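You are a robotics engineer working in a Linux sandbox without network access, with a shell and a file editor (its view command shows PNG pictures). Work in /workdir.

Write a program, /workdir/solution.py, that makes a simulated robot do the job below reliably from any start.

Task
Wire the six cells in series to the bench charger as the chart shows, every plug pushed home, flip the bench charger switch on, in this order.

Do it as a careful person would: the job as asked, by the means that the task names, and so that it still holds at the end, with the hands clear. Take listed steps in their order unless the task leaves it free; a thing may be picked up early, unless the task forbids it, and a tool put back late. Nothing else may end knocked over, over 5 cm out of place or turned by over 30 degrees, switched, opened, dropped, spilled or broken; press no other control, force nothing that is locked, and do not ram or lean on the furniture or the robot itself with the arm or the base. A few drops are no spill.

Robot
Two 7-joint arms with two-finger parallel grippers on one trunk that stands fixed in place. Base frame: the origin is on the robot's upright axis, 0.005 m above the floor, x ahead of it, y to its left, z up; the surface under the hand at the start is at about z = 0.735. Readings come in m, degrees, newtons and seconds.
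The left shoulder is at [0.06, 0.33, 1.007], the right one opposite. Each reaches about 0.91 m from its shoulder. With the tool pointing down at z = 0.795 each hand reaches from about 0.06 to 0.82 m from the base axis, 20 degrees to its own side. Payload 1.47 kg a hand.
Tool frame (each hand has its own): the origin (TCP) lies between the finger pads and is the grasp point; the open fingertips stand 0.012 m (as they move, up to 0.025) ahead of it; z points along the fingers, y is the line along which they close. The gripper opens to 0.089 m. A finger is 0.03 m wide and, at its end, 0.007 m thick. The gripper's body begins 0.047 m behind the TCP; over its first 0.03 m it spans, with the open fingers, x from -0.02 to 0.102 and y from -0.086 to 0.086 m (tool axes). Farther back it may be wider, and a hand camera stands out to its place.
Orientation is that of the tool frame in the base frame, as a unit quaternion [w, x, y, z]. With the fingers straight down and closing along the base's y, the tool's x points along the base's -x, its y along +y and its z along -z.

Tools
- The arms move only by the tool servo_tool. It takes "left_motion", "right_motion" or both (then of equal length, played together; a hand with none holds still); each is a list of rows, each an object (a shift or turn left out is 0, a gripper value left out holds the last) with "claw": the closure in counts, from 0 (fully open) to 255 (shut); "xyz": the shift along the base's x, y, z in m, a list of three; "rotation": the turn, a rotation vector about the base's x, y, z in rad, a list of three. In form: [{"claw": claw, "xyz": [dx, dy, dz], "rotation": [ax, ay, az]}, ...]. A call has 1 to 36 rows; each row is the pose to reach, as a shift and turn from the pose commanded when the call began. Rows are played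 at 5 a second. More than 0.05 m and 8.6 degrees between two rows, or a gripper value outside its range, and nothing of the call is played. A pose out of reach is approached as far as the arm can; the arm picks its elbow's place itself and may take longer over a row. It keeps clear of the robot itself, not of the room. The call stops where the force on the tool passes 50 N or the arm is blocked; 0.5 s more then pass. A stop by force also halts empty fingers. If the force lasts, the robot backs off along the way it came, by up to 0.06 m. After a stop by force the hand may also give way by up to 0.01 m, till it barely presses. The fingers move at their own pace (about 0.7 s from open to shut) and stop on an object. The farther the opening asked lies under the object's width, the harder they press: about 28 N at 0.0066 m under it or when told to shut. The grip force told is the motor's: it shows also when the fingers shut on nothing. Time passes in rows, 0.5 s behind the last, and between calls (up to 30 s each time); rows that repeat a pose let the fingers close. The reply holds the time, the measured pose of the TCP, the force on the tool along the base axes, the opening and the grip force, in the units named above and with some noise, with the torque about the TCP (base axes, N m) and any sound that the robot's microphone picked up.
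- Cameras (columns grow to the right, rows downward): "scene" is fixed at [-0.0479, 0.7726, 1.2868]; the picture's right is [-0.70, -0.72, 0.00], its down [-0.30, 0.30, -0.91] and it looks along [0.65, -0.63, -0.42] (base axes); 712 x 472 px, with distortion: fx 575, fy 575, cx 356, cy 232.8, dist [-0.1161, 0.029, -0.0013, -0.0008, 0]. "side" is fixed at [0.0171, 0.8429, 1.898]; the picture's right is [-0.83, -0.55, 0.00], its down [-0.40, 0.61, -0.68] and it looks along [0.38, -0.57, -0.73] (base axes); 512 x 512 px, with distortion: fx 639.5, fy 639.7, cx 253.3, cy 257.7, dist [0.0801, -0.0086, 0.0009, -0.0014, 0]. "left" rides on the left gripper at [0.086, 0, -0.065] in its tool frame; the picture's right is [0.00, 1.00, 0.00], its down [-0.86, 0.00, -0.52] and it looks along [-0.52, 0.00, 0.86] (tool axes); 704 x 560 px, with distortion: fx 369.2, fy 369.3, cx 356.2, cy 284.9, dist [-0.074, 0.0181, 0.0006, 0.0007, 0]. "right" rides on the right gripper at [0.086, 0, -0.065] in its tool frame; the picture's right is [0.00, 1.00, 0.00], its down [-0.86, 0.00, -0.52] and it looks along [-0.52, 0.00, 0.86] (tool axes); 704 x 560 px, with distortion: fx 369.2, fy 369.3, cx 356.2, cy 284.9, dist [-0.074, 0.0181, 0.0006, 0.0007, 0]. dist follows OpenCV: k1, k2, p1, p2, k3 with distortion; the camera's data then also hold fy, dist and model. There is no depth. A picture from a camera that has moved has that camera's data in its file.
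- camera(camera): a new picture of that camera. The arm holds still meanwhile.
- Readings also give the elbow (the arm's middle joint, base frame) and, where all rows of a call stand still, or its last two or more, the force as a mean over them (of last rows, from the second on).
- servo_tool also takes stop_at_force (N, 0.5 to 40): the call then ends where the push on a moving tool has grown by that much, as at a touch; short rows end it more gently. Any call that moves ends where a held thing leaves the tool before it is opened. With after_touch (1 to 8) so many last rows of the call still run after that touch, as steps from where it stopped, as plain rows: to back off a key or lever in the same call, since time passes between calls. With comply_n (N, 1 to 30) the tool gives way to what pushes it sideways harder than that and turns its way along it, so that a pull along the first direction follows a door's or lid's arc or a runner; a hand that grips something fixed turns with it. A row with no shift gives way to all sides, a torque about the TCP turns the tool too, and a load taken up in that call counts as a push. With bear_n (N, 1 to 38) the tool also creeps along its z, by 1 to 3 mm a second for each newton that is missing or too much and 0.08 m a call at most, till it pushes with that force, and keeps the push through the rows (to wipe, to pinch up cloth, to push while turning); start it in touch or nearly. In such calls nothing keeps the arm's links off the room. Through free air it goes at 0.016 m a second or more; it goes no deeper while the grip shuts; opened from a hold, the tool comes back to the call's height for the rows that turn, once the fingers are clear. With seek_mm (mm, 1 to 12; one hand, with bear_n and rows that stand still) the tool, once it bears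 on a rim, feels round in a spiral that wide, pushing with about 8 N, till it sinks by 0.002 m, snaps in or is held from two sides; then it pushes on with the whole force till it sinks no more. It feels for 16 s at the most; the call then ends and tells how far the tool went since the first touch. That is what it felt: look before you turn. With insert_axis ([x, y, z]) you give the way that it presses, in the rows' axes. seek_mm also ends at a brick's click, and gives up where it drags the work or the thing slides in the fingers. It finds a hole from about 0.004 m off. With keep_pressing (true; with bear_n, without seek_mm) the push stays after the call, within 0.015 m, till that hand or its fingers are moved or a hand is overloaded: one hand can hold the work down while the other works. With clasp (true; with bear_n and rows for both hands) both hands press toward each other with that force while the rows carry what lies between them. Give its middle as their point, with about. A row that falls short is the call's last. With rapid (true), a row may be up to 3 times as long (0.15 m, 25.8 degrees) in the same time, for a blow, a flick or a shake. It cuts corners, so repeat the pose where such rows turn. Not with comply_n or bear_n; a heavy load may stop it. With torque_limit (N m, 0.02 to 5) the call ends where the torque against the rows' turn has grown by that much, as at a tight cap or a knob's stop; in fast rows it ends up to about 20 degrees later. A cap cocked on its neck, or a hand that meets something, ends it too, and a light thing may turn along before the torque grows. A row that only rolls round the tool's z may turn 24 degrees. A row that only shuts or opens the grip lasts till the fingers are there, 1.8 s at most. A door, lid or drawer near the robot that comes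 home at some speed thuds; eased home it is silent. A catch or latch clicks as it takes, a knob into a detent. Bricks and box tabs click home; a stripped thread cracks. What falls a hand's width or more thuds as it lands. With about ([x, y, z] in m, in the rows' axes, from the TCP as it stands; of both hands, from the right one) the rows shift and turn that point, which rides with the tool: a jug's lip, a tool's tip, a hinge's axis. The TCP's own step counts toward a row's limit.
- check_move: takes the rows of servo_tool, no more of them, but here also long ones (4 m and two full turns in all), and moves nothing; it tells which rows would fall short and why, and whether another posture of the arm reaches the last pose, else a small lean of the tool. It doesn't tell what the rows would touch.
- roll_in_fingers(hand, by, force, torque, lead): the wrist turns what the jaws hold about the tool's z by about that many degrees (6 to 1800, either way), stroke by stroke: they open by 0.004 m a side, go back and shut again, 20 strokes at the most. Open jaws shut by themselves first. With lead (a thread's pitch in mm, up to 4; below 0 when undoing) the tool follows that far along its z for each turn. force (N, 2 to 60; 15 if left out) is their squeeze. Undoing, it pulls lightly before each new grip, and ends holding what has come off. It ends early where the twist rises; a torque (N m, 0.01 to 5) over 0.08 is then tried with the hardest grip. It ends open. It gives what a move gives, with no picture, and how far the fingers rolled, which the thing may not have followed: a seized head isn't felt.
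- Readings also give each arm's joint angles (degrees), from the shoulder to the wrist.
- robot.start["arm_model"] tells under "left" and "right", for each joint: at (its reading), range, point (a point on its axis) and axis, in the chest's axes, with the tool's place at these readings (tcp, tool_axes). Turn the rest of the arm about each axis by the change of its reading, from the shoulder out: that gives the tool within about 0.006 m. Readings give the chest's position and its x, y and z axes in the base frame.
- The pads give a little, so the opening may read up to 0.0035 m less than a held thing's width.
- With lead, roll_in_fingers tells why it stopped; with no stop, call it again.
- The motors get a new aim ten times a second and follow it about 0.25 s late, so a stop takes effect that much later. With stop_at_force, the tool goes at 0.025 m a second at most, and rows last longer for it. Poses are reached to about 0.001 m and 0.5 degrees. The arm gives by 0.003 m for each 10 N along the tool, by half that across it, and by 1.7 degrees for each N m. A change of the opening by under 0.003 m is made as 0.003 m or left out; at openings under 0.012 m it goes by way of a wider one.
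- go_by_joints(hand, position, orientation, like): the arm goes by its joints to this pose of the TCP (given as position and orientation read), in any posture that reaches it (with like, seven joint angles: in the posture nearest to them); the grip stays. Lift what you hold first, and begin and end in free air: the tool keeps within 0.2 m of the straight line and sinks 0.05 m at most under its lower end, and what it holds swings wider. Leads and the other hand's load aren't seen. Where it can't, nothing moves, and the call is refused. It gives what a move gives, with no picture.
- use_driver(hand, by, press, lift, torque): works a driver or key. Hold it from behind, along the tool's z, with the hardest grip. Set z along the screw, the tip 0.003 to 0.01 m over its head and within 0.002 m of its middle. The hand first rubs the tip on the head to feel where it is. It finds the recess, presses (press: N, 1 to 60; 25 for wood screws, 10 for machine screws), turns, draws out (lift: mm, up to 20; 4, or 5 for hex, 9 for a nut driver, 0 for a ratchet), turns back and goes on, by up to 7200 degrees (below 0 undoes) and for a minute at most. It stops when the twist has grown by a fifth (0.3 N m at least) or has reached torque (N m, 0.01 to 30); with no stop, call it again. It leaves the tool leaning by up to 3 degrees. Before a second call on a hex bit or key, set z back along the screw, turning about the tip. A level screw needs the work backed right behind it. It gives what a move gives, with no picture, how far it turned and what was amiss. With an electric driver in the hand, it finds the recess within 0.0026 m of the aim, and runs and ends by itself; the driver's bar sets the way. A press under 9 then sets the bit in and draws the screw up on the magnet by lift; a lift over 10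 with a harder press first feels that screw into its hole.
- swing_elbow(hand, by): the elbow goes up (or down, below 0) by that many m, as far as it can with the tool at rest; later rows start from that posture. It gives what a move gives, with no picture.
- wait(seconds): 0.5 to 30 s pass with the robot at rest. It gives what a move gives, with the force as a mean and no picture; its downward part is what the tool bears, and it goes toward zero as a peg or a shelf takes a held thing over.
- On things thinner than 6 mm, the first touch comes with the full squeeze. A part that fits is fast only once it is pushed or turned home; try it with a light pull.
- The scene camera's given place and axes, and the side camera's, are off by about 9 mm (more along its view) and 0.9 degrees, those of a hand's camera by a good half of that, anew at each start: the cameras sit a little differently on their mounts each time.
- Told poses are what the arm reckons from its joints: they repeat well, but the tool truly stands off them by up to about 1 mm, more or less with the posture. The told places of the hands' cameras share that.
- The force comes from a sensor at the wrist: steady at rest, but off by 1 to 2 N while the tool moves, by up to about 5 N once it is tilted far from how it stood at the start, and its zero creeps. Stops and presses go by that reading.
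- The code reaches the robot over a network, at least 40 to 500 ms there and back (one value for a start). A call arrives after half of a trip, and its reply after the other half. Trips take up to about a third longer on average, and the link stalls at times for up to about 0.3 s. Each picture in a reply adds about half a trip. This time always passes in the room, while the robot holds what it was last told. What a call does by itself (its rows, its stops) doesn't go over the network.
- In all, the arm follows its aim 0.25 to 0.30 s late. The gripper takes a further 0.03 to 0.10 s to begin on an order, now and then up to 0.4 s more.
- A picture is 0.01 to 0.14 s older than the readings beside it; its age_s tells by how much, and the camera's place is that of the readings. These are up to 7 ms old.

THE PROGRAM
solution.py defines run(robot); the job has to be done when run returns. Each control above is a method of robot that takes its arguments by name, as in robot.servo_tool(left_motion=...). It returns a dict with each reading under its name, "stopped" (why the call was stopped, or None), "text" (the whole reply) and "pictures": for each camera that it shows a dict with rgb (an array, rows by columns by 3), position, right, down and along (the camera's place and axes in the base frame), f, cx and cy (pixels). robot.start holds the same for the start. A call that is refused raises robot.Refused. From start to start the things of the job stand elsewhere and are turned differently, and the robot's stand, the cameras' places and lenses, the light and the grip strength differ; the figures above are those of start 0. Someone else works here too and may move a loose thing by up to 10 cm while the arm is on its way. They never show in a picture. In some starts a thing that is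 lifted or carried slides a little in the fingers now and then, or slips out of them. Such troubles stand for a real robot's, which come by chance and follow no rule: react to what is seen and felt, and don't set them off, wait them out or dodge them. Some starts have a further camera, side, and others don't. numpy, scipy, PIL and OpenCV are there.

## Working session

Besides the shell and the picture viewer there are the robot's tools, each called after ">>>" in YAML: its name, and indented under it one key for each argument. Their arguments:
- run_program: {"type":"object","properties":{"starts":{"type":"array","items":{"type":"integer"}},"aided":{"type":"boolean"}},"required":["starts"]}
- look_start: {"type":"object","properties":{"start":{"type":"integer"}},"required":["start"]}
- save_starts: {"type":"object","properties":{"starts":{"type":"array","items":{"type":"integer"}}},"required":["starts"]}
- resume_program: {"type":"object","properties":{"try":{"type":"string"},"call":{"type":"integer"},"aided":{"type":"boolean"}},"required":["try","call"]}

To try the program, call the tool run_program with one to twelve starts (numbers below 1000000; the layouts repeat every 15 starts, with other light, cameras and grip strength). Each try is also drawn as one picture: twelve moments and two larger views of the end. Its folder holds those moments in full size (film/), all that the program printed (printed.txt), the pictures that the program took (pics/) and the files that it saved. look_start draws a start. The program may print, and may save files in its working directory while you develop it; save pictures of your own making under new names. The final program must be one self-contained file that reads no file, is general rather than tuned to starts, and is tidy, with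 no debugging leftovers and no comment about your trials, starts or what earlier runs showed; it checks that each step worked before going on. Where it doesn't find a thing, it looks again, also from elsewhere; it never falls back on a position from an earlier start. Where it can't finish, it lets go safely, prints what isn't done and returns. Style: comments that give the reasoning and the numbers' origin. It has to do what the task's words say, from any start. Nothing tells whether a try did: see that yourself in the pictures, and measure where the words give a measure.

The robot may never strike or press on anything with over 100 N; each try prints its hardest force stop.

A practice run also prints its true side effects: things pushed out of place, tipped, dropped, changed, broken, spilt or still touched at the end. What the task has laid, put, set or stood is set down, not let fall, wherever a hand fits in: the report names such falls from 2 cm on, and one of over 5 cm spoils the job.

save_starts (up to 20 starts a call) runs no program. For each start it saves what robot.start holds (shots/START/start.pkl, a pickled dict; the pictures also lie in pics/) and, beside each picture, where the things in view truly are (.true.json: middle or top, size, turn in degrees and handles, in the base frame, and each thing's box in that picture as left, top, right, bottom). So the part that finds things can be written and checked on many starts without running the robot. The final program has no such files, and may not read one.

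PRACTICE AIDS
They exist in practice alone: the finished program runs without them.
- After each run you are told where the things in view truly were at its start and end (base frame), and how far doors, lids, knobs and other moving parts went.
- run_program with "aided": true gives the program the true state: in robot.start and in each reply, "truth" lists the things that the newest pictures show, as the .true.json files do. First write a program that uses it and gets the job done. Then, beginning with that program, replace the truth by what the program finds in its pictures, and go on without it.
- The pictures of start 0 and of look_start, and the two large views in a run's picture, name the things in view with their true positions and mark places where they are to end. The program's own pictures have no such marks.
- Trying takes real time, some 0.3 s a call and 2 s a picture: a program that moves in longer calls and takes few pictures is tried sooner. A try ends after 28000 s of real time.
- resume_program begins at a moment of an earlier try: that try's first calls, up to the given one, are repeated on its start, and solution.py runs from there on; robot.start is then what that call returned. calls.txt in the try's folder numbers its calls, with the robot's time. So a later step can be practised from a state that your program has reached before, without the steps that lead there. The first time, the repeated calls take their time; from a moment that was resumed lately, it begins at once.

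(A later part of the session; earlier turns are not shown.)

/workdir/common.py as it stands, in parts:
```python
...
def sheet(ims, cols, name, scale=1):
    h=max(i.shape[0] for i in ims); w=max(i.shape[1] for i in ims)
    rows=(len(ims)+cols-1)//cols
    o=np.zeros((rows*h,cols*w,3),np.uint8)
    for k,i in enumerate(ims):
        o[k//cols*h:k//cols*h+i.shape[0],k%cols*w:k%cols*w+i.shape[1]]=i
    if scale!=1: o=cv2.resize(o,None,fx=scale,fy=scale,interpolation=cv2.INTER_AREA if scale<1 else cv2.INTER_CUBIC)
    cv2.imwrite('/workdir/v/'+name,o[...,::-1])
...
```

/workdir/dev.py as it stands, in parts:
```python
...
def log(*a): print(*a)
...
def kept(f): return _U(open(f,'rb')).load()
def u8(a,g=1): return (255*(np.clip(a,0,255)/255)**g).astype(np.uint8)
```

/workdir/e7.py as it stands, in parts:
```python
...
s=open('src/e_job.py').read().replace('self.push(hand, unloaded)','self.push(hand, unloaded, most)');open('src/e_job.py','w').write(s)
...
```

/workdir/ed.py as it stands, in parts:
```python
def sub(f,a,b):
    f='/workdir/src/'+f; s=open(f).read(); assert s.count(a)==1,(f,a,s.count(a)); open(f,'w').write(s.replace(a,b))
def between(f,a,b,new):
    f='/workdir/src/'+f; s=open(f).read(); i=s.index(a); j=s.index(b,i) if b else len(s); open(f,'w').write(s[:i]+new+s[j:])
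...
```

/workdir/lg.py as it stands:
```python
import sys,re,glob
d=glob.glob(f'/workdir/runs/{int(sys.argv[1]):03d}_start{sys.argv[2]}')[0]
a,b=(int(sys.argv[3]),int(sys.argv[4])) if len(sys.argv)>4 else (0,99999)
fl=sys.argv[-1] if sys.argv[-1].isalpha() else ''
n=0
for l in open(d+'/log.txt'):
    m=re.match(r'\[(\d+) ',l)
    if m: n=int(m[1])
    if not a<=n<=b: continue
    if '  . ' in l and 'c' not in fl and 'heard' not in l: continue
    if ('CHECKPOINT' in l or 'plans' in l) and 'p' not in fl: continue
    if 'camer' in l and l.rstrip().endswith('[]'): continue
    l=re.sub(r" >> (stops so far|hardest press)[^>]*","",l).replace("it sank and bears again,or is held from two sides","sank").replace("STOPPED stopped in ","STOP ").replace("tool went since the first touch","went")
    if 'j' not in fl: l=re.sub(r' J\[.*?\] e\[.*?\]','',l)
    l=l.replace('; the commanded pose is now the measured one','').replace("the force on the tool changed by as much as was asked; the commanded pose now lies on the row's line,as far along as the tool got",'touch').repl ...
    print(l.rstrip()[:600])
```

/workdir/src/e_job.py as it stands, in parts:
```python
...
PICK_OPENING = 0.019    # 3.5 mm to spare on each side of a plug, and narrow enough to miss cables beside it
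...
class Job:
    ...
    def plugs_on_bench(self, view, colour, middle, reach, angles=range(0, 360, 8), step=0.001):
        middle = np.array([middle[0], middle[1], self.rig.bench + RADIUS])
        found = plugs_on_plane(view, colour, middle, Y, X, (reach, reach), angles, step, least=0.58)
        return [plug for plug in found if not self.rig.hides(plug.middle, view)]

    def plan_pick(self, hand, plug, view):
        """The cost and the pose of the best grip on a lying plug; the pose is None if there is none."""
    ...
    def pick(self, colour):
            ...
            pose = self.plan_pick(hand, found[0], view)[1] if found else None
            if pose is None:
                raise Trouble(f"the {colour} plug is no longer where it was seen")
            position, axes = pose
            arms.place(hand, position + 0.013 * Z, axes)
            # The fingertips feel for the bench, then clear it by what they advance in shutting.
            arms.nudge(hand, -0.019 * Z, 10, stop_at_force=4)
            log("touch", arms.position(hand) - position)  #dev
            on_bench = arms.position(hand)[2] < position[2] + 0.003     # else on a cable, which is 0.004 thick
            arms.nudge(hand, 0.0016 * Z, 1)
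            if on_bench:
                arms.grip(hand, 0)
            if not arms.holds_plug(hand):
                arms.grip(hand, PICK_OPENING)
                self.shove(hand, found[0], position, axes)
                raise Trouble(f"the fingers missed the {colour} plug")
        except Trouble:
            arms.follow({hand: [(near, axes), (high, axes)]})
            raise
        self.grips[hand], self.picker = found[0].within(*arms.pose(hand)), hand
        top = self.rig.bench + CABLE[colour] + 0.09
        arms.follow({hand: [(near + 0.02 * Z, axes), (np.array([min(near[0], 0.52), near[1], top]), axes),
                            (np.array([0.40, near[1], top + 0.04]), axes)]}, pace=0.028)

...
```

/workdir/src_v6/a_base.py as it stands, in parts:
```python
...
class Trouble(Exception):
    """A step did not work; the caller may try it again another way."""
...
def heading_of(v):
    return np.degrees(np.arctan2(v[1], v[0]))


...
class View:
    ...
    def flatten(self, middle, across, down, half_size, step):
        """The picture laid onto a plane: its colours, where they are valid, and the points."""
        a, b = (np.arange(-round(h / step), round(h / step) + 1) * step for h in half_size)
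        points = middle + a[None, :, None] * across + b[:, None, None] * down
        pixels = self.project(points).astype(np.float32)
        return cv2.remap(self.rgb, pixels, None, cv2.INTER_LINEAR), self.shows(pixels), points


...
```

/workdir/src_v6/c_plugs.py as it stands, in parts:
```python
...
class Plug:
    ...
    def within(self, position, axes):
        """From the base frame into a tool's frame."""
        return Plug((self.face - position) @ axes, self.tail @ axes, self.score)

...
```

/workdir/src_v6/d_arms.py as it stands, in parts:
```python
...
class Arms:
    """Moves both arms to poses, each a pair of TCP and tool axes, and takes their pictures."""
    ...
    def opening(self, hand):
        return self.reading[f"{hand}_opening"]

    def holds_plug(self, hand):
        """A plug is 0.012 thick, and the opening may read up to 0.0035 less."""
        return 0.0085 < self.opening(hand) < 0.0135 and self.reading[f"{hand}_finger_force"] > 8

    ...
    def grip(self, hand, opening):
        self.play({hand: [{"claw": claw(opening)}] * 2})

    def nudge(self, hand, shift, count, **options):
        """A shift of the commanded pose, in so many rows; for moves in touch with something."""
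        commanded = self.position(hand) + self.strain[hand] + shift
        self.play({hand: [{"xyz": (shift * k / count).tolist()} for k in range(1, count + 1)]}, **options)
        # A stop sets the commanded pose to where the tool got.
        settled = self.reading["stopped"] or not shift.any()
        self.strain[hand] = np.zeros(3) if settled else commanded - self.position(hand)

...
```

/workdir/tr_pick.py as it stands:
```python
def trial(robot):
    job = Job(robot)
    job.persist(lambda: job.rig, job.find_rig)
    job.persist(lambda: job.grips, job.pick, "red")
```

>>> run_program:
  starts: [137,122,17,32,47,62,124,19,34,49]

```text
start 137: the program ran to its end; ended at 65 s after 42 calls; force stops 0; side effects: st red b is still touched; picture: runs/041_start137/film.png
truly, at the start (base frame, m): blue lead middle [0.64, 0.281, 0.734]; blue plug middle [0.556, 0.286, 0.737], turned -79.0 degrees; blue plug middle [0.563, 0.245, 0.737], turned -79.0 degrees; blue lead middle [0.568, 0.355, 0.734]; blue plug middle [0.497, 0.4, 0.737], turned -108.0 degrees; blue plug middle [0.484, 0.36, 0.737], turned -108.0 degrees; blue lead middle [0.742, 0.384, 0.734]; blue plug middle [0.693, 0.434, 0.737], turned -126.0 degrees; blue plug middle [0.669, 0.4, 0.737], turned -126.0 degrees; blue lead middle [0.811, 0.221, 0.734]; blue plug middle [0.747, 0.277, 0.737], turned -116.0 degrees; blue plug middle [0.728, 0.239, 0.737], turned -116.0 degrees; blue lead middle [0.856, 0.378, 0.734]; blue plug middle [0.772, 0.372, 0.737], turned -71.0 degrees; blue plug middle [0.785, 0.332, 0.737], turned -72.0 degrees; red lead middle [0.669, -0.264, 0.734]
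truly, at the end (base frame, m): blue lead middle [0.64, 0.281, 0.734]; blue plug middle [0.556, 0.286, 0.737], turned -79.0 degrees; blue plug middle [0.563, 0.245, 0.737], turned -79.0 degrees; blue lead middle [0.568, 0.355, 0.734]; blue plug middle [0.497, 0.4, 0.737], turned -108.0 degrees; blue plug middle [0.484, 0.36, 0.737], turned -108.0 degrees; blue lead middle [0.742, 0.384, 0.734]; blue plug middle [0.693, 0.434, 0.737], turned -126.0 degrees; blue plug middle [0.669, 0.4, 0.737], turned -126.0 degrees; blue lead middle [0.811, 0.221, 0.734]; blue plug middle [0.747, 0.277, 0.737], turned -116.0 degrees; blue plug middle [0.728, 0.239, 0.737], turned -116.0 degrees; blue lead middle [0.856, 0.378, 0.734]; blue plug middle [0.772, 0.372, 0.737], turned -71.0 degrees; blue plug middle [0.785, 0.332, 0.737], turned -72.0 degrees; red lead middle [0.463, -0.294, 1.02]
calls 42 sim 64.5 real 82

start 122: the program ran to its end; ended at 67 s after 42 calls; force stops 0; side effects: st red b is still touched; picture: runs/041_start122/film.png
truly, at the start (base frame, m): blue lead middle [0.64, 0.281, 0.746]; blue plug middle [0.556, 0.286, 0.749], turned -79.0 degrees; blue plug middle [0.563, 0.245, 0.749], turned -79.0 degrees; blue lead middle [0.568, 0.355, 0.746]; blue plug middle [0.497, 0.4, 0.749], turned -108.0 degrees; blue plug middle [0.484, 0.36, 0.749], turned -108.0 degrees; blue lead middle [0.742, 0.384, 0.746]; blue plug middle [0.693, 0.434, 0.749], turned -126.0 degrees; blue plug middle [0.669, 0.4, 0.749], turned -126.0 degrees; blue lead middle [0.811, 0.221, 0.746]; blue plug middle [0.747, 0.277, 0.749], turned -116.0 degrees; blue plug middle [0.728, 0.239, 0.749], turned -116.0 degrees; blue lead middle [0.856, 0.378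, 0.746]; blue plug middle [0.772, 0.372, 0.749], turned -71.0 degrees; blue plug middle [0.785, 0.332, 0.749], turned -72.0 degrees; red lead middle [0.669, -0.264, 0.745]
truly, at the end (base frame, m): blue lead middle [0.64, 0.281, 0.746]; blue plug middle [0.556, 0.286, 0.749], turned -79.0 degrees; blue plug middle [0.563, 0.245, 0.749], turned -79.0 degrees; blue lead middle [0.568, 0.355, 0.746]; blue plug middle [0.497, 0.4, 0.749], turned -108.0 degrees; blue plug middle [0.484, 0.36, 0.749], turned -108.0 degrees; blue lead middle [0.742, 0.384, 0.746]; blue plug middle [0.693, 0.434, 0.749], turned -126.0 degrees; blue plug middle [0.669, 0.4, 0.749], turned -126.0 degrees; blue lead middle [0.811, 0.221, 0.746]; blue plug middle [0.747, 0.277, 0.749], turned -116.0 degrees; blue plug middle [0.728, 0.239, 0.749], turned -116.0 degrees; blue lead middle [0.856, 0.378, 0.746]; blue plug middle [0.772, 0.372, 0.749], turned -71.0 degrees; blue plug middle [0.785, 0.332, 0.749], turned -72.0 degrees; red lead middle [0.463, -0.297, 1.031]
calls 42 sim 66.7 real 79

start 17: the program ran to its end; ended at 109 s after 65 calls; force stops 0; side effects: st red b is still touched; picture: runs/041_start17/film.png
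truly, at the start (base frame, m): blue lead middle [0.64, 0.281, 0.751]; blue plug middle [0.556, 0.286, 0.754], turned -79.0 degrees; blue plug middle [0.563, 0.245, 0.754], turned -79.0 degrees; blue lead middle [0.568, 0.355, 0.751]; blue plug middle [0.497, 0.4, 0.754], turned -108.0 degrees; blue plug middle [0.484, 0.36, 0.754], turned -108.0 degrees; blue lead middle [0.742, 0.384, 0.751]; blue plug middle [0.693, 0.434, 0.754], turned -126.0 degrees; blue plug middle [0.669, 0.4, 0.754], turned -126.0 degrees; blue lead middle [0.811, 0.221, 0.751]; blue plug middle [0.747, 0.277, 0.754], turned -116.0 degrees; blue plug middle [0.728, 0.239, 0.754], turned -116.0 degrees; blue lead middle [0.856, 0.378, 0.751]; blue plug middle [0.772, 0.372, 0.754], turned -71.0 degrees; blue plug middle [0.785, 0.332, 0.754], turned -72.0 degrees; red lead middle [0.669, -0.264, 0.75]
truly, at the end (base frame, m): blue lead middle [0.64, 0.281, 0.751]; blue plug middle [0.556, 0.286, 0.754], turned -79.0 degrees; blue plug middle [0.563, 0.245, 0.754], turned -79.0 degrees; blue lead middle [0.568, 0.355, 0.751]; blue plug middle [0.497, 0.4, 0.754], turned -108.0 degrees; blue plug middle [0.484, 0.36, 0.754], turned -108.0 degrees; blue lead middle [0.742, 0.384, 0.751]; blue plug middle [0.693, 0.434, 0.754], turned -126.0 degrees; blue plug middle [0.669, 0.4, 0.754], turned -126.0 degrees; blue lead middle [0.811, 0.221, 0.751]; blue plug middle [0.747, 0.277, 0.754], turned -116.0 degrees; blue plug middle [0.728, 0.239, 0.754], turned -116.0 degrees; blue lead middle [0.856, 0.378, 0.751]; blue plug middle [0.772, 0.372, 0.754], turned -71.0 degrees; blue plug middle [0.785, 0.332, 0.754], turned -72.0 degrees; red lead middle [0.463, -0.303, 1.036]
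calls 65 sim 108.6 real 121

start 32: the program ran to its end; ended at 72 s after 42 calls; force stops 0; side effects: st red b is still touched; picture: runs/041_start32/film.png
truly, at the start (base frame, m): blue lead middle [0.64, 0.281, 0.736]; blue plug middle [0.556, 0.286, 0.739], turned -79.0 degrees; blue plug middle [0.563, 0.245, 0.739], turned -79.0 degrees; blue lead middle [0.568, 0.355, 0.736]; blue plug middle [0.497, 0.4, 0.739], turned -108.0 degrees; blue plug middle [0.484, 0.36, 0.739], turned -108.0 degrees; blue lead middle [0.742, 0.384, 0.736]; blue plug middle [0.693, 0.434, 0.739], turned -126.0 degrees; blue plug middle [0.669, 0.4, 0.739], turned -126.0 degrees; blue lead middle [0.811, 0.221, 0.736]; blue plug middle [0.747, 0.277, 0.739], turned -116.0 degrees; blue plug middle [0.728, 0.239, 0.739], turned -116.0 degrees; blue lead middle [0.856, 0.378, 0.736]; blue plug middle [0.772, 0.372, 0.739], turned -71.0 degrees; blue plug middle [0.785, 0.332, 0.739], turned -72.0 degrees; red lead middle [0.669, -0.264, 0.736]
truly, at the end (base frame, m): blue lead middle [0.64, 0.281, 0.736]; blue plug middle [0.556, 0.286, 0.739], turned -79.0 degrees; blue plug middle [0.563, 0.245, 0.739], turned -79.0 degrees; blue lead middle [0.568, 0.355, 0.736]; blue plug middle [0.497, 0.4, 0.739], turned -108.0 degrees; blue plug middle [0.484, 0.36, 0.739], turned -108.0 degrees; blue lead middle [0.742, 0.384, 0.736]; blue plug middle [0.693, 0.434, 0.739], turned -126.0 degrees; blue plug middle [0.669, 0.4, 0.739], turned -126.0 degrees; blue lead middle [0.811, 0.221, 0.736]; blue plug middle [0.747, 0.277, 0.739], turned -116.0 degrees; blue plug middle [0.728, 0.239, 0.739], turned -116.0 degrees; blue lead middle [0.856, 0.378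, 0.736]; blue plug middle [0.772, 0.372, 0.739], turned -71.0 degrees; blue plug middle [0.785, 0.332, 0.739], turned -72.0 degrees; red lead middle [0.463, -0.293, 1.023]
calls 42 sim 72.4 real 85

start 47: the program ran to its end; ended at 113 s after 68 calls; force stops 0; side effects: st red b is still touched; picture: runs/041_start47/film.png
truly, at the start (base frame, m): blue lead middle [0.64, 0.281, 0.742]; blue plug middle [0.556, 0.286, 0.745], turned -79.0 degrees; blue plug middle [0.563, 0.245, 0.745], turned -79.0 degrees; blue lead middle [0.568, 0.355, 0.742]; blue plug middle [0.497, 0.4, 0.745], turned -108.0 degrees; blue plug middle [0.484, 0.36, 0.745], turned -108.0 degrees; blue lead middle [0.742, 0.384, 0.742]; blue plug middle [0.693, 0.434, 0.745], turned -126.0 degrees; blue plug middle [0.669, 0.4, 0.745], turned -126.0 degrees; blue lead middle [0.811, 0.221, 0.742]; blue plug middle [0.747, 0.277, 0.745], turned -116.0 degrees; blue plug middle [0.728, 0.239, 0.745], turned -116.0 degrees; blue lead middle [0.856, 0.378, 0.742]; blue plug middle [0.772, 0.372, 0.745], turned -71.0 degrees; blue plug middle [0.785, 0.332, 0.745], turned -72.0 degrees; red lead middle [0.669, -0.264, 0.742]
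truly, at the end (base frame, m): blue lead middle [0.64, 0.281, 0.742]; blue plug middle [0.556, 0.286, 0.745], turned -79.0 degrees; blue plug middle [0.563, 0.245, 0.745], turned -79.0 degrees; blue lead middle [0.568, 0.355, 0.742]; blue plug middle [0.497, 0.4, 0.745], turned -108.0 degrees; blue plug middle [0.484, 0.36, 0.745], turned -108.0 degrees; blue lead middle [0.742, 0.384, 0.742]; blue plug middle [0.693, 0.434, 0.745], turned -126.0 degrees; blue plug middle [0.669, 0.4, 0.745], turned -126.0 degrees; blue lead middle [0.811, 0.221, 0.742]; blue plug middle [0.747, 0.277, 0.745], turned -116.0 degrees; blue plug middle [0.728, 0.239, 0.745], turned -116.0 degrees; blue lead middle [0.856, 0.378, 0.742]; blue plug middle [0.772, 0.372, 0.745], turned -71.0 degrees; blue plug middle [0.785, 0.332, 0.745], turned -72.0 degrees; red lead middle [0.464, -0.303, 1.028]
calls 68 sim 113.2 real 128

start 62: the program ran to its end; ended at 68 s after 44 calls; force stops 0; side effects: st red b is still touched; picture: runs/041_start62/film.png
truly, at the start (base frame, m): blue lead middle [0.64, 0.281, 0.734]; blue plug middle [0.556, 0.286, 0.737], turned -79.0 degrees; blue plug middle [0.563, 0.245, 0.737], turned -79.0 degrees; blue lead middle [0.568, 0.355, 0.734]; blue plug middle [0.497, 0.4, 0.737], turned -108.0 degrees; blue plug middle [0.484, 0.36, 0.737], turned -108.0 degrees; blue lead middle [0.742, 0.384, 0.734]; blue plug middle [0.693, 0.434, 0.737], turned -126.0 degrees; blue plug middle [0.669, 0.4, 0.737], turned -126.0 degrees; blue lead middle [0.811, 0.221, 0.734]; blue plug middle [0.747, 0.277, 0.737], turned -116.0 degrees; blue plug middle [0.728, 0.239, 0.737], turned -116.0 degrees; blue lead middle [0.856, 0.378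, 0.734]; blue plug middle [0.772, 0.372, 0.737], turned -71.0 degrees; blue plug middle [0.785, 0.332, 0.737], turned -72.0 degrees; red lead middle [0.669, -0.264, 0.733]
truly, at the end (base frame, m): blue lead middle [0.64, 0.281, 0.734]; blue plug middle [0.556, 0.286, 0.737], turned -79.0 degrees; blue plug middle [0.563, 0.245, 0.737], turned -79.0 degrees; blue lead middle [0.568, 0.355, 0.734]; blue plug middle [0.497, 0.4, 0.737], turned -108.0 degrees; blue plug middle [0.484, 0.36, 0.737], turned -108.0 degrees; blue lead middle [0.742, 0.384, 0.734]; blue plug middle [0.693, 0.434, 0.737], turned -126.0 degrees; blue plug middle [0.669, 0.4, 0.737], turned -126.0 degrees; blue lead middle [0.811, 0.221, 0.734]; blue plug middle [0.747, 0.277, 0.737], turned -116.0 degrees; blue plug middle [0.728, 0.239, 0.737], turned -116.0 degrees; blue lead middle [0.856, 0.378, 0.734]; blue plug middle [0.772, 0.372, 0.737], turned -71.0 degrees; blue plug middle [0.785, 0.332, 0.737], turned -72.0 degrees; red lead middle [0.463, -0.295, 1.02]
calls 44 sim 67.8 real 79

start 124: the program ran to its end; ended at 67 s after 43 calls; force stops 0; side effects: st red b is still touched; picture: runs/041_start124/film.png
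truly, at the start (base frame, m): blue lead middle [0.667, 0.196, 0.741]; blue plug middle [0.607, 0.248, 0.744], turned -118.0 degrees; blue plug middle [0.587, 0.211, 0.744], turned -118.0 degrees; blue lead middle [0.699, 0.295, 0.741]; blue plug middle [0.624, 0.337, 0.744], turned -101.0 degrees; blue plug middle [0.616, 0.296, 0.744], turned -101.0 degrees; blue lead middle [0.514, 0.383, 0.741]; blue plug middle [0.434, 0.413, 0.744], turned -96.0 degrees; blue plug middle [0.43, 0.371, 0.744], turned -96.0 degrees; blue lead middle [0.798, 0.203, 0.741]; blue plug middle [0.725, 0.238, 0.744], turned -109.0 degrees; blue plug middle [0.712, 0.199, 0.744], turned -110.0 degrees; blue lead middle [0.801, 0.355, 0.741]; blue plug middle [0.717, 0.363, 0.744], turned -81.0 degrees; blue plug middle [0.723, 0.322, 0.744], turned -81.0 degrees; red lead middle [0.643, -0.311, 0.743]
truly, at the end (base frame, m): blue lead middle [0.667, 0.196, 0.741]; blue plug middle [0.607, 0.248, 0.744], turned -118.0 degrees; blue plug middle [0.587, 0.211, 0.744], turned -118.0 degrees; blue lead middle [0.699, 0.295, 0.741]; blue plug middle [0.624, 0.337, 0.744], turned -101.0 degrees; blue plug middle [0.616, 0.296, 0.744], turned -101.0 degrees; blue lead middle [0.514, 0.383, 0.741]; blue plug middle [0.434, 0.413, 0.744], turned -96.0 degrees; blue plug middle [0.43, 0.371, 0.744], turned -96.0 degrees; blue lead middle [0.798, 0.203, 0.741]; blue plug middle [0.725, 0.238, 0.744], turned -109.0 degrees; blue plug middle [0.712, 0.199, 0.744], turned -110.0 degrees; blue lead middle [0.801, 0.355, 0.741]; blue plug middle [0.717, 0.363, 0.744], turned -81.0 degrees; blue plug middle [0.723, 0.322, 0.744], turned -81.0 degrees; red lead middle [0.453, -0.33, 1.025]
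calls 43 sim 66.8 real 77

start 19: the program ran to its end; ended at 82 s after 43 calls; force stops 0; side effects: st red b is still touched; picture: runs/041_start19/film.png
truly, at the start (base frame, m): blue lead middle [0.667, 0.196, 0.749]; blue plug middle [0.607, 0.248, 0.753], turned -118.0 degrees; blue plug middle [0.587, 0.211, 0.753], turned -118.0 degrees; blue lead middle [0.699, 0.295, 0.75]; blue plug middle [0.624, 0.337, 0.753], turned -101.0 degrees; blue plug middle [0.616, 0.295, 0.753], turned -101.0 degrees; blue lead middle [0.514, 0.383, 0.75]; blue plug middle [0.434, 0.413, 0.753], turned -96.0 degrees; blue plug middle [0.43, 0.371, 0.753], turned -96.0 degrees; blue lead middle [0.798, 0.203, 0.75]; blue plug middle [0.725, 0.238, 0.753], turned -109.0 degrees; blue plug middle [0.712, 0.199, 0.753], turned -110.0 degrees; blue lead middle [0.801, 0.355, 0.75]; blue plug middle [0.717, 0.363, 0.753], turned -81.0 degrees; blue plug middle [0.723, 0.322, 0.753], turned -81.0 degrees; red lead middle [0.643, -0.312, 0.751]
truly, at the end (base frame, m): blue lead middle [0.667, 0.196, 0.749]; blue plug middle [0.607, 0.248, 0.753], turned -118.0 degrees; blue plug middle [0.587, 0.211, 0.753], turned -118.0 degrees; blue lead middle [0.699, 0.295, 0.75]; blue plug middle [0.624, 0.337, 0.753], turned -101.0 degrees; blue plug middle [0.616, 0.295, 0.753], turned -101.0 degrees; blue lead middle [0.514, 0.383, 0.75]; blue plug middle [0.434, 0.413, 0.753], turned -96.0 degrees; blue plug middle [0.43, 0.371, 0.753], turned -96.0 degrees; blue lead middle [0.798, 0.203, 0.75]; blue plug middle [0.725, 0.238, 0.753], turned -109.0 degrees; blue plug middle [0.712, 0.199, 0.753], turned -110.0 degrees; blue lead middle [0.801,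 0.355, 0.75]; blue plug middle [0.717, 0.363, 0.753], turned -81.0 degrees; blue plug middle [0.723, 0.322, 0.753], turned -81.0 degrees; red lead middle [0.454, -0.331, 1.034]
calls 43 sim 81.5 real 89

start 34: the program ran to its end; ended at 76 s after 44 calls; force stops 0; side effects: st red b is still touched; picture: runs/041_start34/film.png
truly, at the start (base frame, m): blue lead middle [0.667, 0.196, 0.751]; blue plug middle [0.607, 0.248, 0.754], turned -118.0 degrees; blue plug middle [0.587, 0.211, 0.754], turned -118.0 degrees; blue lead middle [0.699, 0.295, 0.751]; blue plug middle [0.624, 0.337, 0.754], turned -101.0 degrees; blue plug middle [0.616, 0.296, 0.754], turned -101.0 degrees; blue lead middle [0.514, 0.383, 0.751]; blue plug middle [0.434, 0.413, 0.754], turned -96.0 degrees; blue plug middle [0.43, 0.371, 0.754], turned -96.0 degrees; blue lead middle [0.798, 0.203, 0.751]; blue plug middle [0.725, 0.238, 0.754], turned -109.0 degrees; blue plug middle [0.712, 0.199, 0.754], turned -110.0 degrees; blue lead middle [0.801, 0.355, 0.751]; blue plug middle [0.717, 0.363, 0.754], turned -81.0 degrees; blue plug middle [0.723, 0.322, 0.754], turned -81.0 degrees; red lead middle [0.643, -0.311, 0.753]
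truly, at the end (base frame, m): blue lead middle [0.667, 0.196, 0.751]; blue plug middle [0.607, 0.248, 0.754], turned -118.0 degrees; blue plug middle [0.587, 0.211, 0.754], turned -118.0 degrees; blue lead middle [0.699, 0.295, 0.751]; blue plug middle [0.624, 0.337, 0.754], turned -101.0 degrees; blue plug middle [0.616, 0.296, 0.754], turned -101.0 degrees; blue lead middle [0.514, 0.383, 0.751]; blue plug middle [0.434, 0.413, 0.754], turned -96.0 degrees; blue plug middle [0.43, 0.371, 0.754], turned -96.0 degrees; blue lead middle [0.798, 0.203, 0.751]; blue plug middle [0.725, 0.238, 0.754], turned -109.0 degrees; blue plug middle [0.712, 0.199, 0.754], turned -110.0 degrees; blue lead middle [0.801, 0.355, 0.751]; blue plug middle [0.717, 0.363, 0.754], turned -81.0 degrees; blue plug middle [0.723, 0.322, 0.754], turned -81.0 degrees; red lead middle [0.453, -0.33, 1.036]
calls 44 sim 76.3 real 81

start 49: the program ran to its end; ended at 74 s after 43 calls; force stops 0; side effects: st red b is still touched; picture: runs/041_start49/film.png
truly, at the start (base frame, m): blue lead middle [0.667, 0.196, 0.738]; blue plug middle [0.607, 0.248, 0.741], turned -118.0 degrees; blue plug middle [0.587, 0.211, 0.741], turned -118.0 degrees; blue lead middle [0.699, 0.295, 0.738]; blue plug middle [0.624, 0.337, 0.741], turned -101.0 degrees; blue plug middle [0.616, 0.296, 0.741], turned -101.0 degrees; blue lead middle [0.514, 0.383, 0.738]; blue plug middle [0.434, 0.413, 0.741], turned -96.0 degrees; blue plug middle [0.43, 0.371, 0.741], turned -96.0 degrees; blue lead middle [0.798, 0.203, 0.738]; blue plug middle [0.725, 0.238, 0.741], turned -109.0 degrees; blue plug middle [0.712, 0.199, 0.741], turned -110.0 degrees; blue lead middle [0.801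, 0.355, 0.738]; blue plug middle [0.717, 0.363, 0.741], turned -81.0 degrees; blue plug middle [0.723, 0.322, 0.741], turned -81.0 degrees; red lead middle [0.643, -0.311, 0.74]
truly, at the end (base frame, m): blue lead middle [0.667, 0.196, 0.738]; blue plug middle [0.607, 0.248, 0.741], turned -118.0 degrees; blue plug middle [0.587, 0.211, 0.741], turned -118.0 degrees; blue lead middle [0.699, 0.295, 0.738]; blue plug middle [0.624, 0.337, 0.741], turned -101.0 degrees; blue plug middle [0.616, 0.296, 0.741], turned -101.0 degrees; blue lead middle [0.514, 0.383, 0.738]; blue plug middle [0.434, 0.413, 0.741], turned -96.0 degrees; blue plug middle [0.43, 0.371, 0.741], turned -96.0 degrees; blue lead middle [0.798, 0.203, 0.738]; blue plug middle [0.725, 0.238, 0.741], turned -109.0 degrees; blue plug middle [0.712, 0.199, 0.741], turned -110.0 degrees; blue lead middle [0.801, 0.355, 0.738]; blue plug middle [0.717, 0.363, 0.741], turned -81.0 degrees; blue plug middle [0.723, 0.322, 0.741], turned -81.0 degrees; red lead middle [0.452, -0.329, 1.022]
calls 43 sim 74.0 real 85
```

```bash
cd /workdir && cat > pk.py <<'EOF'
from dev import *
import re
for d in sorted(glob.glob('runs/%03d_*'%int(sys.argv[1]))):
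    L=open(d+'/log.txt').read().splitlines();o=[];fs=sorted(glob.glob(d+'/k*_close.pk'))
    for i,l in enumerate(L):
        if '] touch' in l:
            n=int(l[1:].split()[0]);a=kept([f for f in fs if int(os.path.basename(f)[1:5])<n][-1])[0].tool_axes
            z=float(re.findall(r'-?\d+\.\d*(?:e-?\d+)?',l.split('touch')[1])[2]); op=re.search(r'F\[\S+,\S+,(\S+)\] op (\S+)/',L[i+2])
            o.append('t%.0f,%.0f %4.1f/%4.1f F%s |'%(abs(np.degrees(np.arcsin(a[2,0]))),abs(np.degrees(np.arcsin(a[2,1]))),z*1e3,float(op[2])*1e3,op[1]))
    print(d[-8:],*o)
EOF
python pk.py 41
```

```text
start122 t0,8  2.3/10.5 F0.1 |
start124 t30,0  2.5/12.0 F0.0 |
start137 t0,8  2.0/10.5 F0.0 |
_start17 t0,8  3.2/18.7 F-0.2 | t0,0 -0.1/12.0 F0.1 |
_start19 t30,0  2.5/12.0 F0.1 |
_start32 t0,8  2.0/10.3 F0.5 |
_start34 t30,0  2.4/12.0 F0.0 |
_start47 t0,8  3.5/18.5 F0.0 | t0,0  0.5/12.0 F0.2 |
_start49 t30,0  2.8/12.0 F0.3 |
_start62 t0,8  2.5/10.9 F0.2 |
```

```bash
cd /workdir && cat > fp.py <<'EOF'
from dev import *
ims=[]
for f in sys.argv[1:]:
    v,col,rig,plug=kept(f)
    j,a=kept(os.path.dirname(f)+'/k0032_state.pk')
    job=Job.__new__(Job);vars(job).update(j);job.arms=Arms.__new__(Arms);vars(job.arms).update(a)
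    pl=[p for p in job.plugs_on_bench(v,col,plug.middle,0.05,heading_of(plug.tail)+np.arange(-14,15,2)) if np.linalg.norm(p.middle-plug.middle)<0.015][0]
    c,(p,ax)=job.plan_pick('left' if col=='blue' else 'right',pl,v)
    print(f[9:24],col,round(c,2),'t%.0f l%.0f'%(np.degrees(np.arcsin(ax[2,0])),np.degrees(np.arcsin(ax[2,1]))),pl.within(p,ax).middle)
    rgb,valid,pts=v.flatten(pl.middle-0.004*Z,-np.cross(Z,pl.tail),-pl.tail,(0.06,0.045),0.0002)
    o=u8(rgb,0.8);s=np.abs((pts+0.002*Z-p)@ax)
    m=((s<[0.015,0.017,0.0245]).all(-1)&(s[...,1]>0.0095)).astype(np.uint8)
    cv2.drawContours(o,cv2.findContours(m,cv2.RETR_LIST,cv2.CHAIN_APPROX_NONE)[0],-1,(255,255,0),1)
    ims.append(o)
sheet(ims,2,'a.png',1)
EOF
python fp.py runs/041_start124/k0037_close.pk runs/041_start137/k0037_close.pk runs/041_start32/k0037_close.pk runs/041_start17/k00[56]*_close.pk; python lg.py 41 137 36 42 c | cut -c1-200;python lg.py 41 17 36 48 c | cut -c1-200
```

```text
start124/k0037_ red 1.8 t30 l0 [-0.016  -0.      0.0181]
start137/k0037_ red 3.4 t-0 l-8 [0.     0.     0.0218]
start32/k0037_c red 3.07 t-0 l-8 [0.     0.     0.0218]
start17/k0060_c red 0.83 t15 l0 [-0.005  0.     0.022]
[36 52]   . servo  2s | R [0.562,-0.3011,0.824] F[0.0,-0.2,-0.2] op 0.0189/0
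[37 52] close [Plug([ 0.545  -0.2909  0.7376], [0.998 0.07  0.   ], 0.93)]
[38 55]   . servo  1s | R [0.5604,-0.2932,0.7725] F[0.1,0.0,0.0] op 0.0189/0
[39 57]   . servo {'stop_at_force': 4} 3s | R [0.5599,-0.2932,0.7612] F[-0.3,-0.1,1.4] op 0.0189/0 STOP row 9 (right hand): touch
[39 57] touch [-0.0003 -0.0003  0.002 ]
[40 58]   . servo  1s | R [0.5596,-0.2931,0.762] F[0.2,0.0,-0.1] op 0.0189/0
[41 59]   . servo  2s | R [0.56,-0.2921,0.7622] F[0.3,0.2,0.0] op 0.0105/28
[42 64]   . servo  12s | R [0.3998,-0.3014,1.1918] F[0.1,-0.1,-0.3] op 0.0105/28
[36 59]   . servo  3s | R [0.5634,-0.3014,0.8395] F[0.5,0.0,0.1] op 0.0187/0
[37 59] close [Plug([ 0.546  -0.2909  0.7536], [0.999 0.035 0.   ], 0.95)]
[38 62]   . servo  2s | R [0.5609,-0.2932,0.7878] F[-0.2,-0.1,0.1] op 0.0187/0
[39 64]   . servo {'stop_at_force': 4} 3s | R [0.5612,-0.2937,0.7784] F[0.2,-0.1,1.4] op 0.0187/0 STOP row 8 (right hand): touch
[39 64] touch [ 0.0001 -0.0003  0.0032]
[40 65]   . servo  1s | R [0.5612,-0.2936,0.7793] F[-0.1,0.1,-0.1] op 0.0187/0
[41 66]   . servo  1s | R [0.5614,-0.2936,0.7795] F[0.1,-0.1,-0.2] op 0.0187/0
[42 68]   . servo  1s | R [0.5605,-0.2935,0.8052] F[0.1,0.0,-0.1] op 0.0187/0
[43 70]   . servo  1s | R [0.4984,-0.2954,0.8076] F[0.9,0.2,0.0] op 0.0000/22
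[44 72]   . servo {'stop_at_force': 4} 3s | R [0.4985,-0.2957,0.7773] F[0.5,0.1,0.0] op 0.0000/23
[45 75]   . servo {'stop_at_force': 4} 9s | R [0.556,-0.293,0.7768] F[0.3,0.1,-0.1] op 0.0000/22
[46 78]   . servo  5s | R [0.5641,-0.3019,0.9686] F[0.5,0.4,-0.7] op 0.0000/22
[46 78] TROUBLE the fingers missed the red plug
```

View /workdir/v/a.png

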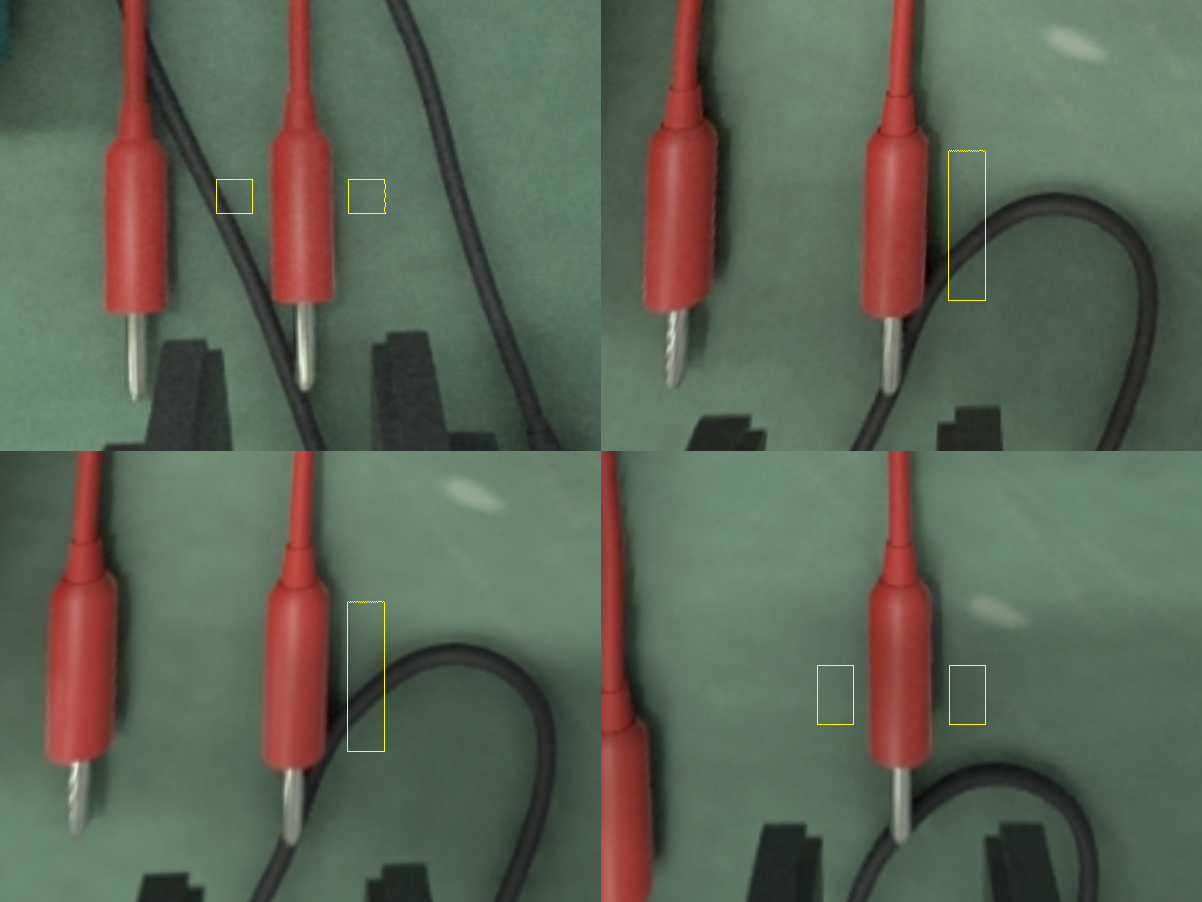

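```bash
cd /workdir && for r in 26 27 28 29 30 31; do python pk.py $r; done; python - <<'EOF'
from ed import *
between(E,'''            on_bench = arms''','''                arms.grip(hand, PICK_OPENING)''','''            arms.nudge(hand, 0.0016 * Z, 1)
            arms.grip(hand, 0)
            # Fingers that came down on a cable catch only the plug's shoulders, where it is narrower.
            if not arms.holds_plug(hand) or (arms.opening(hand) < 0.0113 and self.setbacks < 3):
''')
sub(E,'raise Trouble(f"the fingers missed the {colour} plug")','raise Trouble(f"the fingers got no good hold of the {colour} plug")')
EOF
sed -n '/def plan_pick/,/in the air/p' src/e_job.py; python build.py trial=tr_pick.py
```

```text
start120 t15,0 -0.5/11.5 F0.2 |
start120
start120 t0,0  4.8/ 0.0 F6.9 | t0,0  7.8/ 0.0 F3.3 | t0,0  7.0/ 0.0 F4.1 | t0,0  4.3/ 0.0 F7.9 | t0,0  4.9/ 0.0 F5.5 | t0,0  1.8/ 0.0 F11.8 | t0,0  6.6/ 0.0 F5.0 | t0,0  3.0/10.3 F6.0 |
start120
start120 t0,0 10.4/ 0.0 F0.1 | t15,0  4.1/10.3 F0.1 | t0,0 -1.2/12.0 F0.0 |
start120 t15,0 -0.6/12.0 F0.0 |
    def plan_pick(self, hand, plug, view):
        """The cost and the pose of the best grip on a lying plug; the pose is None if there is none."""
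        rgb, valid, points = view.flatten(plug.middle, np.cross(Z, plug.tail), plug.tail, (0.022, 0.025), 0.001)
        # Anything but bare mat where the fingers come down would be pinched or pressed.
        beside = valid & (np.abs(np.arange(-22, 23)) > 8)
        litter = points[(likeness(cv2.blur(rgb, (3, 3)), "mat") < 0.3) & beside]
        best = (np.inf, None)
        for flip, tilt, lean, shift in itertools.product((0, 180), (0, 15, 30), (0, -4, 4, -8, 8), (0, 0.007)):
            heading = heading_of(turn(Z, flip) @ plug.tail)
            axes = turn(plug.tail, lean) @ camera_over(heading, tilt)
            # The fingertips' lowest edge comes beside the plug's body, 1 mm over the bench.
            position = plug.at(BODY / 2 + shift) - axes @ [-0.0003 * tilt, 0, 0.02]
            lowest = (position + GRIPPER @ axes.T)[:, 2].min()
            position = position + turn(plug.tail, lean) @ Z * (self.rig.bench + 0.001 - lowest)
            clear = min(self.rig.clearance(position + GRIPPER @ axes.T - back * axes[:, 2]).min() for back in (0, 0.06))
            twist = abs(heading - heading_of(position - self.arms.shoulder(hand)))
            # The wrist must also be able to turn on, the short way, to face the other hand.
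            if (clear > 0.004 and twist < 125 and abs(heading + SIDE[hand] * 70) < 170
                    and self.arms.stretch(hand, position - 0.07 * axes[:, 2], axes) < 0.615):
                trodden = (np.abs((litter - position) @ axes) < [0.018, 0.02, 0.027]).all(1).sum()     # in mm2
                # Fingers that both tilt and lean get only a corner of their pads round the plug.
                cost = (0.01 * len(litter) + 0.04 * trodden + 150 * max(0.02 - clear, 0) + 3 * (1 - plug.score)
                        + tilt / 60 + abs(lean) * (0.1 + tilt / 200) + flip / 90 + 25 * shift)
                best = min(best, (cost, (position, axes)), key=lambda plan: plan[0])
        return best

    def search_bench(self, colour):
        """The hand, a plug of that colour and the pose to grip it in; the hands look until one is found."""
        spots = [("left", 0.45, 0.22), ("left", 0.62, 0.34), ("right", 0.55, -0.3), ("right", 0.42, -0.15),
                 ("left", 0.45, 0.5), ("right", 0.66, -0.36)]
        # The charger's own leads are sought on its side first, and the blue ones on the other.
        spots.sort(key=lambda spot: (spot[0] == "left") != (colour == "blue"))
        for hand, x, y in spots:
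            y += self.rig.middle[1] - 0.04
            if self.arms.position(OTHER[hand])[1] * SIDE[hand] > -0.15:
                self.park(OTHER[hand])
            self.arms.swing(hand, [x, y, 1.05], camera_over(0, 28))
            self.arms.grip(hand, FULL_OPENING)
            view = self.arms.look(hand)
            keep("bench", (view, colour, self.rig))  #dev
            plugs = self.plugs_on_bench(view, colour, (x + 0.04, y), 0.3)
            plans = [(*self.plan_pick(hand, plug, view), plug) for plug in plugs]
            log("plans", [(round(float(c), 2), p) for c, _, p in plans])  #dev
            # Near leads go first, so that far ones are not dragged across them.
            plans = sorted((plan for plan in plans if plan[1]), key=lambda plan: plan[0] + 4 * plan[2].face[0])
            if plans:
                return hand, plans[0][2], plans[0][1]
        raise Trouble(f"no {colour} lead was found within reach")

    def shove(self, hand, plug, position, axes):
        """The shut fingers push a lying plug back by its pin, away from whatever lay in their way beside it."""
        start, end = (position + 0.002 * Z + along * plug.tail for along in (-0.063, -0.005))
        if min(self.rig.clearance(spot + GRIPPER @ axes.T).min() for spot in (start, end)) > 0.003:
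            self.arms.move(hand, position + 0.03 * Z, axes)
            self.arms.move(hand, start + 0.03 * Z, opening=0)
            self.arms.nudge(hand, -0.03 * Z, 10, stop_at_force=4)
            self.arms.nudge(hand, end - start, 12, stop_at_force=4)

    def pick(self, colour):
        """One hand lifts a lead by a plug until it hangs free in front of the cells."""
        arms = self.arms
        hand, plug, (position, axes) = self.search_bench(colour)
        near = position - 0.065 * axes[:, 2]
        high = np.array([min(near[0], 0.62), near[1], self.rig.bench + 0.22])
        arms.follow({hand: [(high, axes), (near, axes)]}, {hand: PICK_OPENING})
        try:
            view = arms.look(hand)
            keep("close", (view, colour, self.rig, plug))  #dev
            found = self.plugs_on_bench(view, colour, plug.middle, 0.05, heading_of(plug.tail) + np.arange(-14, 15, 2))
            found = [close for close in found if np.linalg.norm(close.middle - plug.middle) < 0.015]
            log("close", found)  #dev
            pose = self.plan_pick(hand, found[0], view)[1] if found else None
            if pose is None:
                raise Trouble(f"the {colour} plug is no longer where it was seen")
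            position, axes = pose
            arms.place(hand, position + 0.013 * Z, axes)
            # The fingertips feel for the bench, then clear it by what they advance in shutting.
            arms.nudge(hand, -0.019 * Z, 10, stop_at_force=4)
            log("touch", arms.position(hand) - position)  #dev
            arms.nudge(hand, 0.0016 * Z, 1)
            arms.grip(hand, 0)
            # Fingers that came down on a cable catch only the plug's shoulders, where it is narrower.
            if not arms.holds_plug(hand) or (arms.opening(hand) < 0.0113 and self.setbacks < 3):
                arms.grip(hand, PICK_OPENING)
                self.shove(hand, found[0], position, axes)
                raise Trouble(f"the fingers got no good hold of the {colour} plug")
        except Trouble:
            arms.follow({hand: [(near, axes), (high, axes)]})
            raise
        self.grips[hand], self.picker = found[0].within(*arms.pose(hand)), hand
        top = self.rig.bench + CABLE[colour] + 0.09
        arms.follow({hand: [(near + 0.02 * Z, axes), (np.array([min(near[0], 0.52), near[1], top]), axes),
                            (np.array([0.40, near[1], top + 0.04]), axes)]}, pace=0.028)

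    # ---------------------------------------------------------- in the air
1571 lines
```

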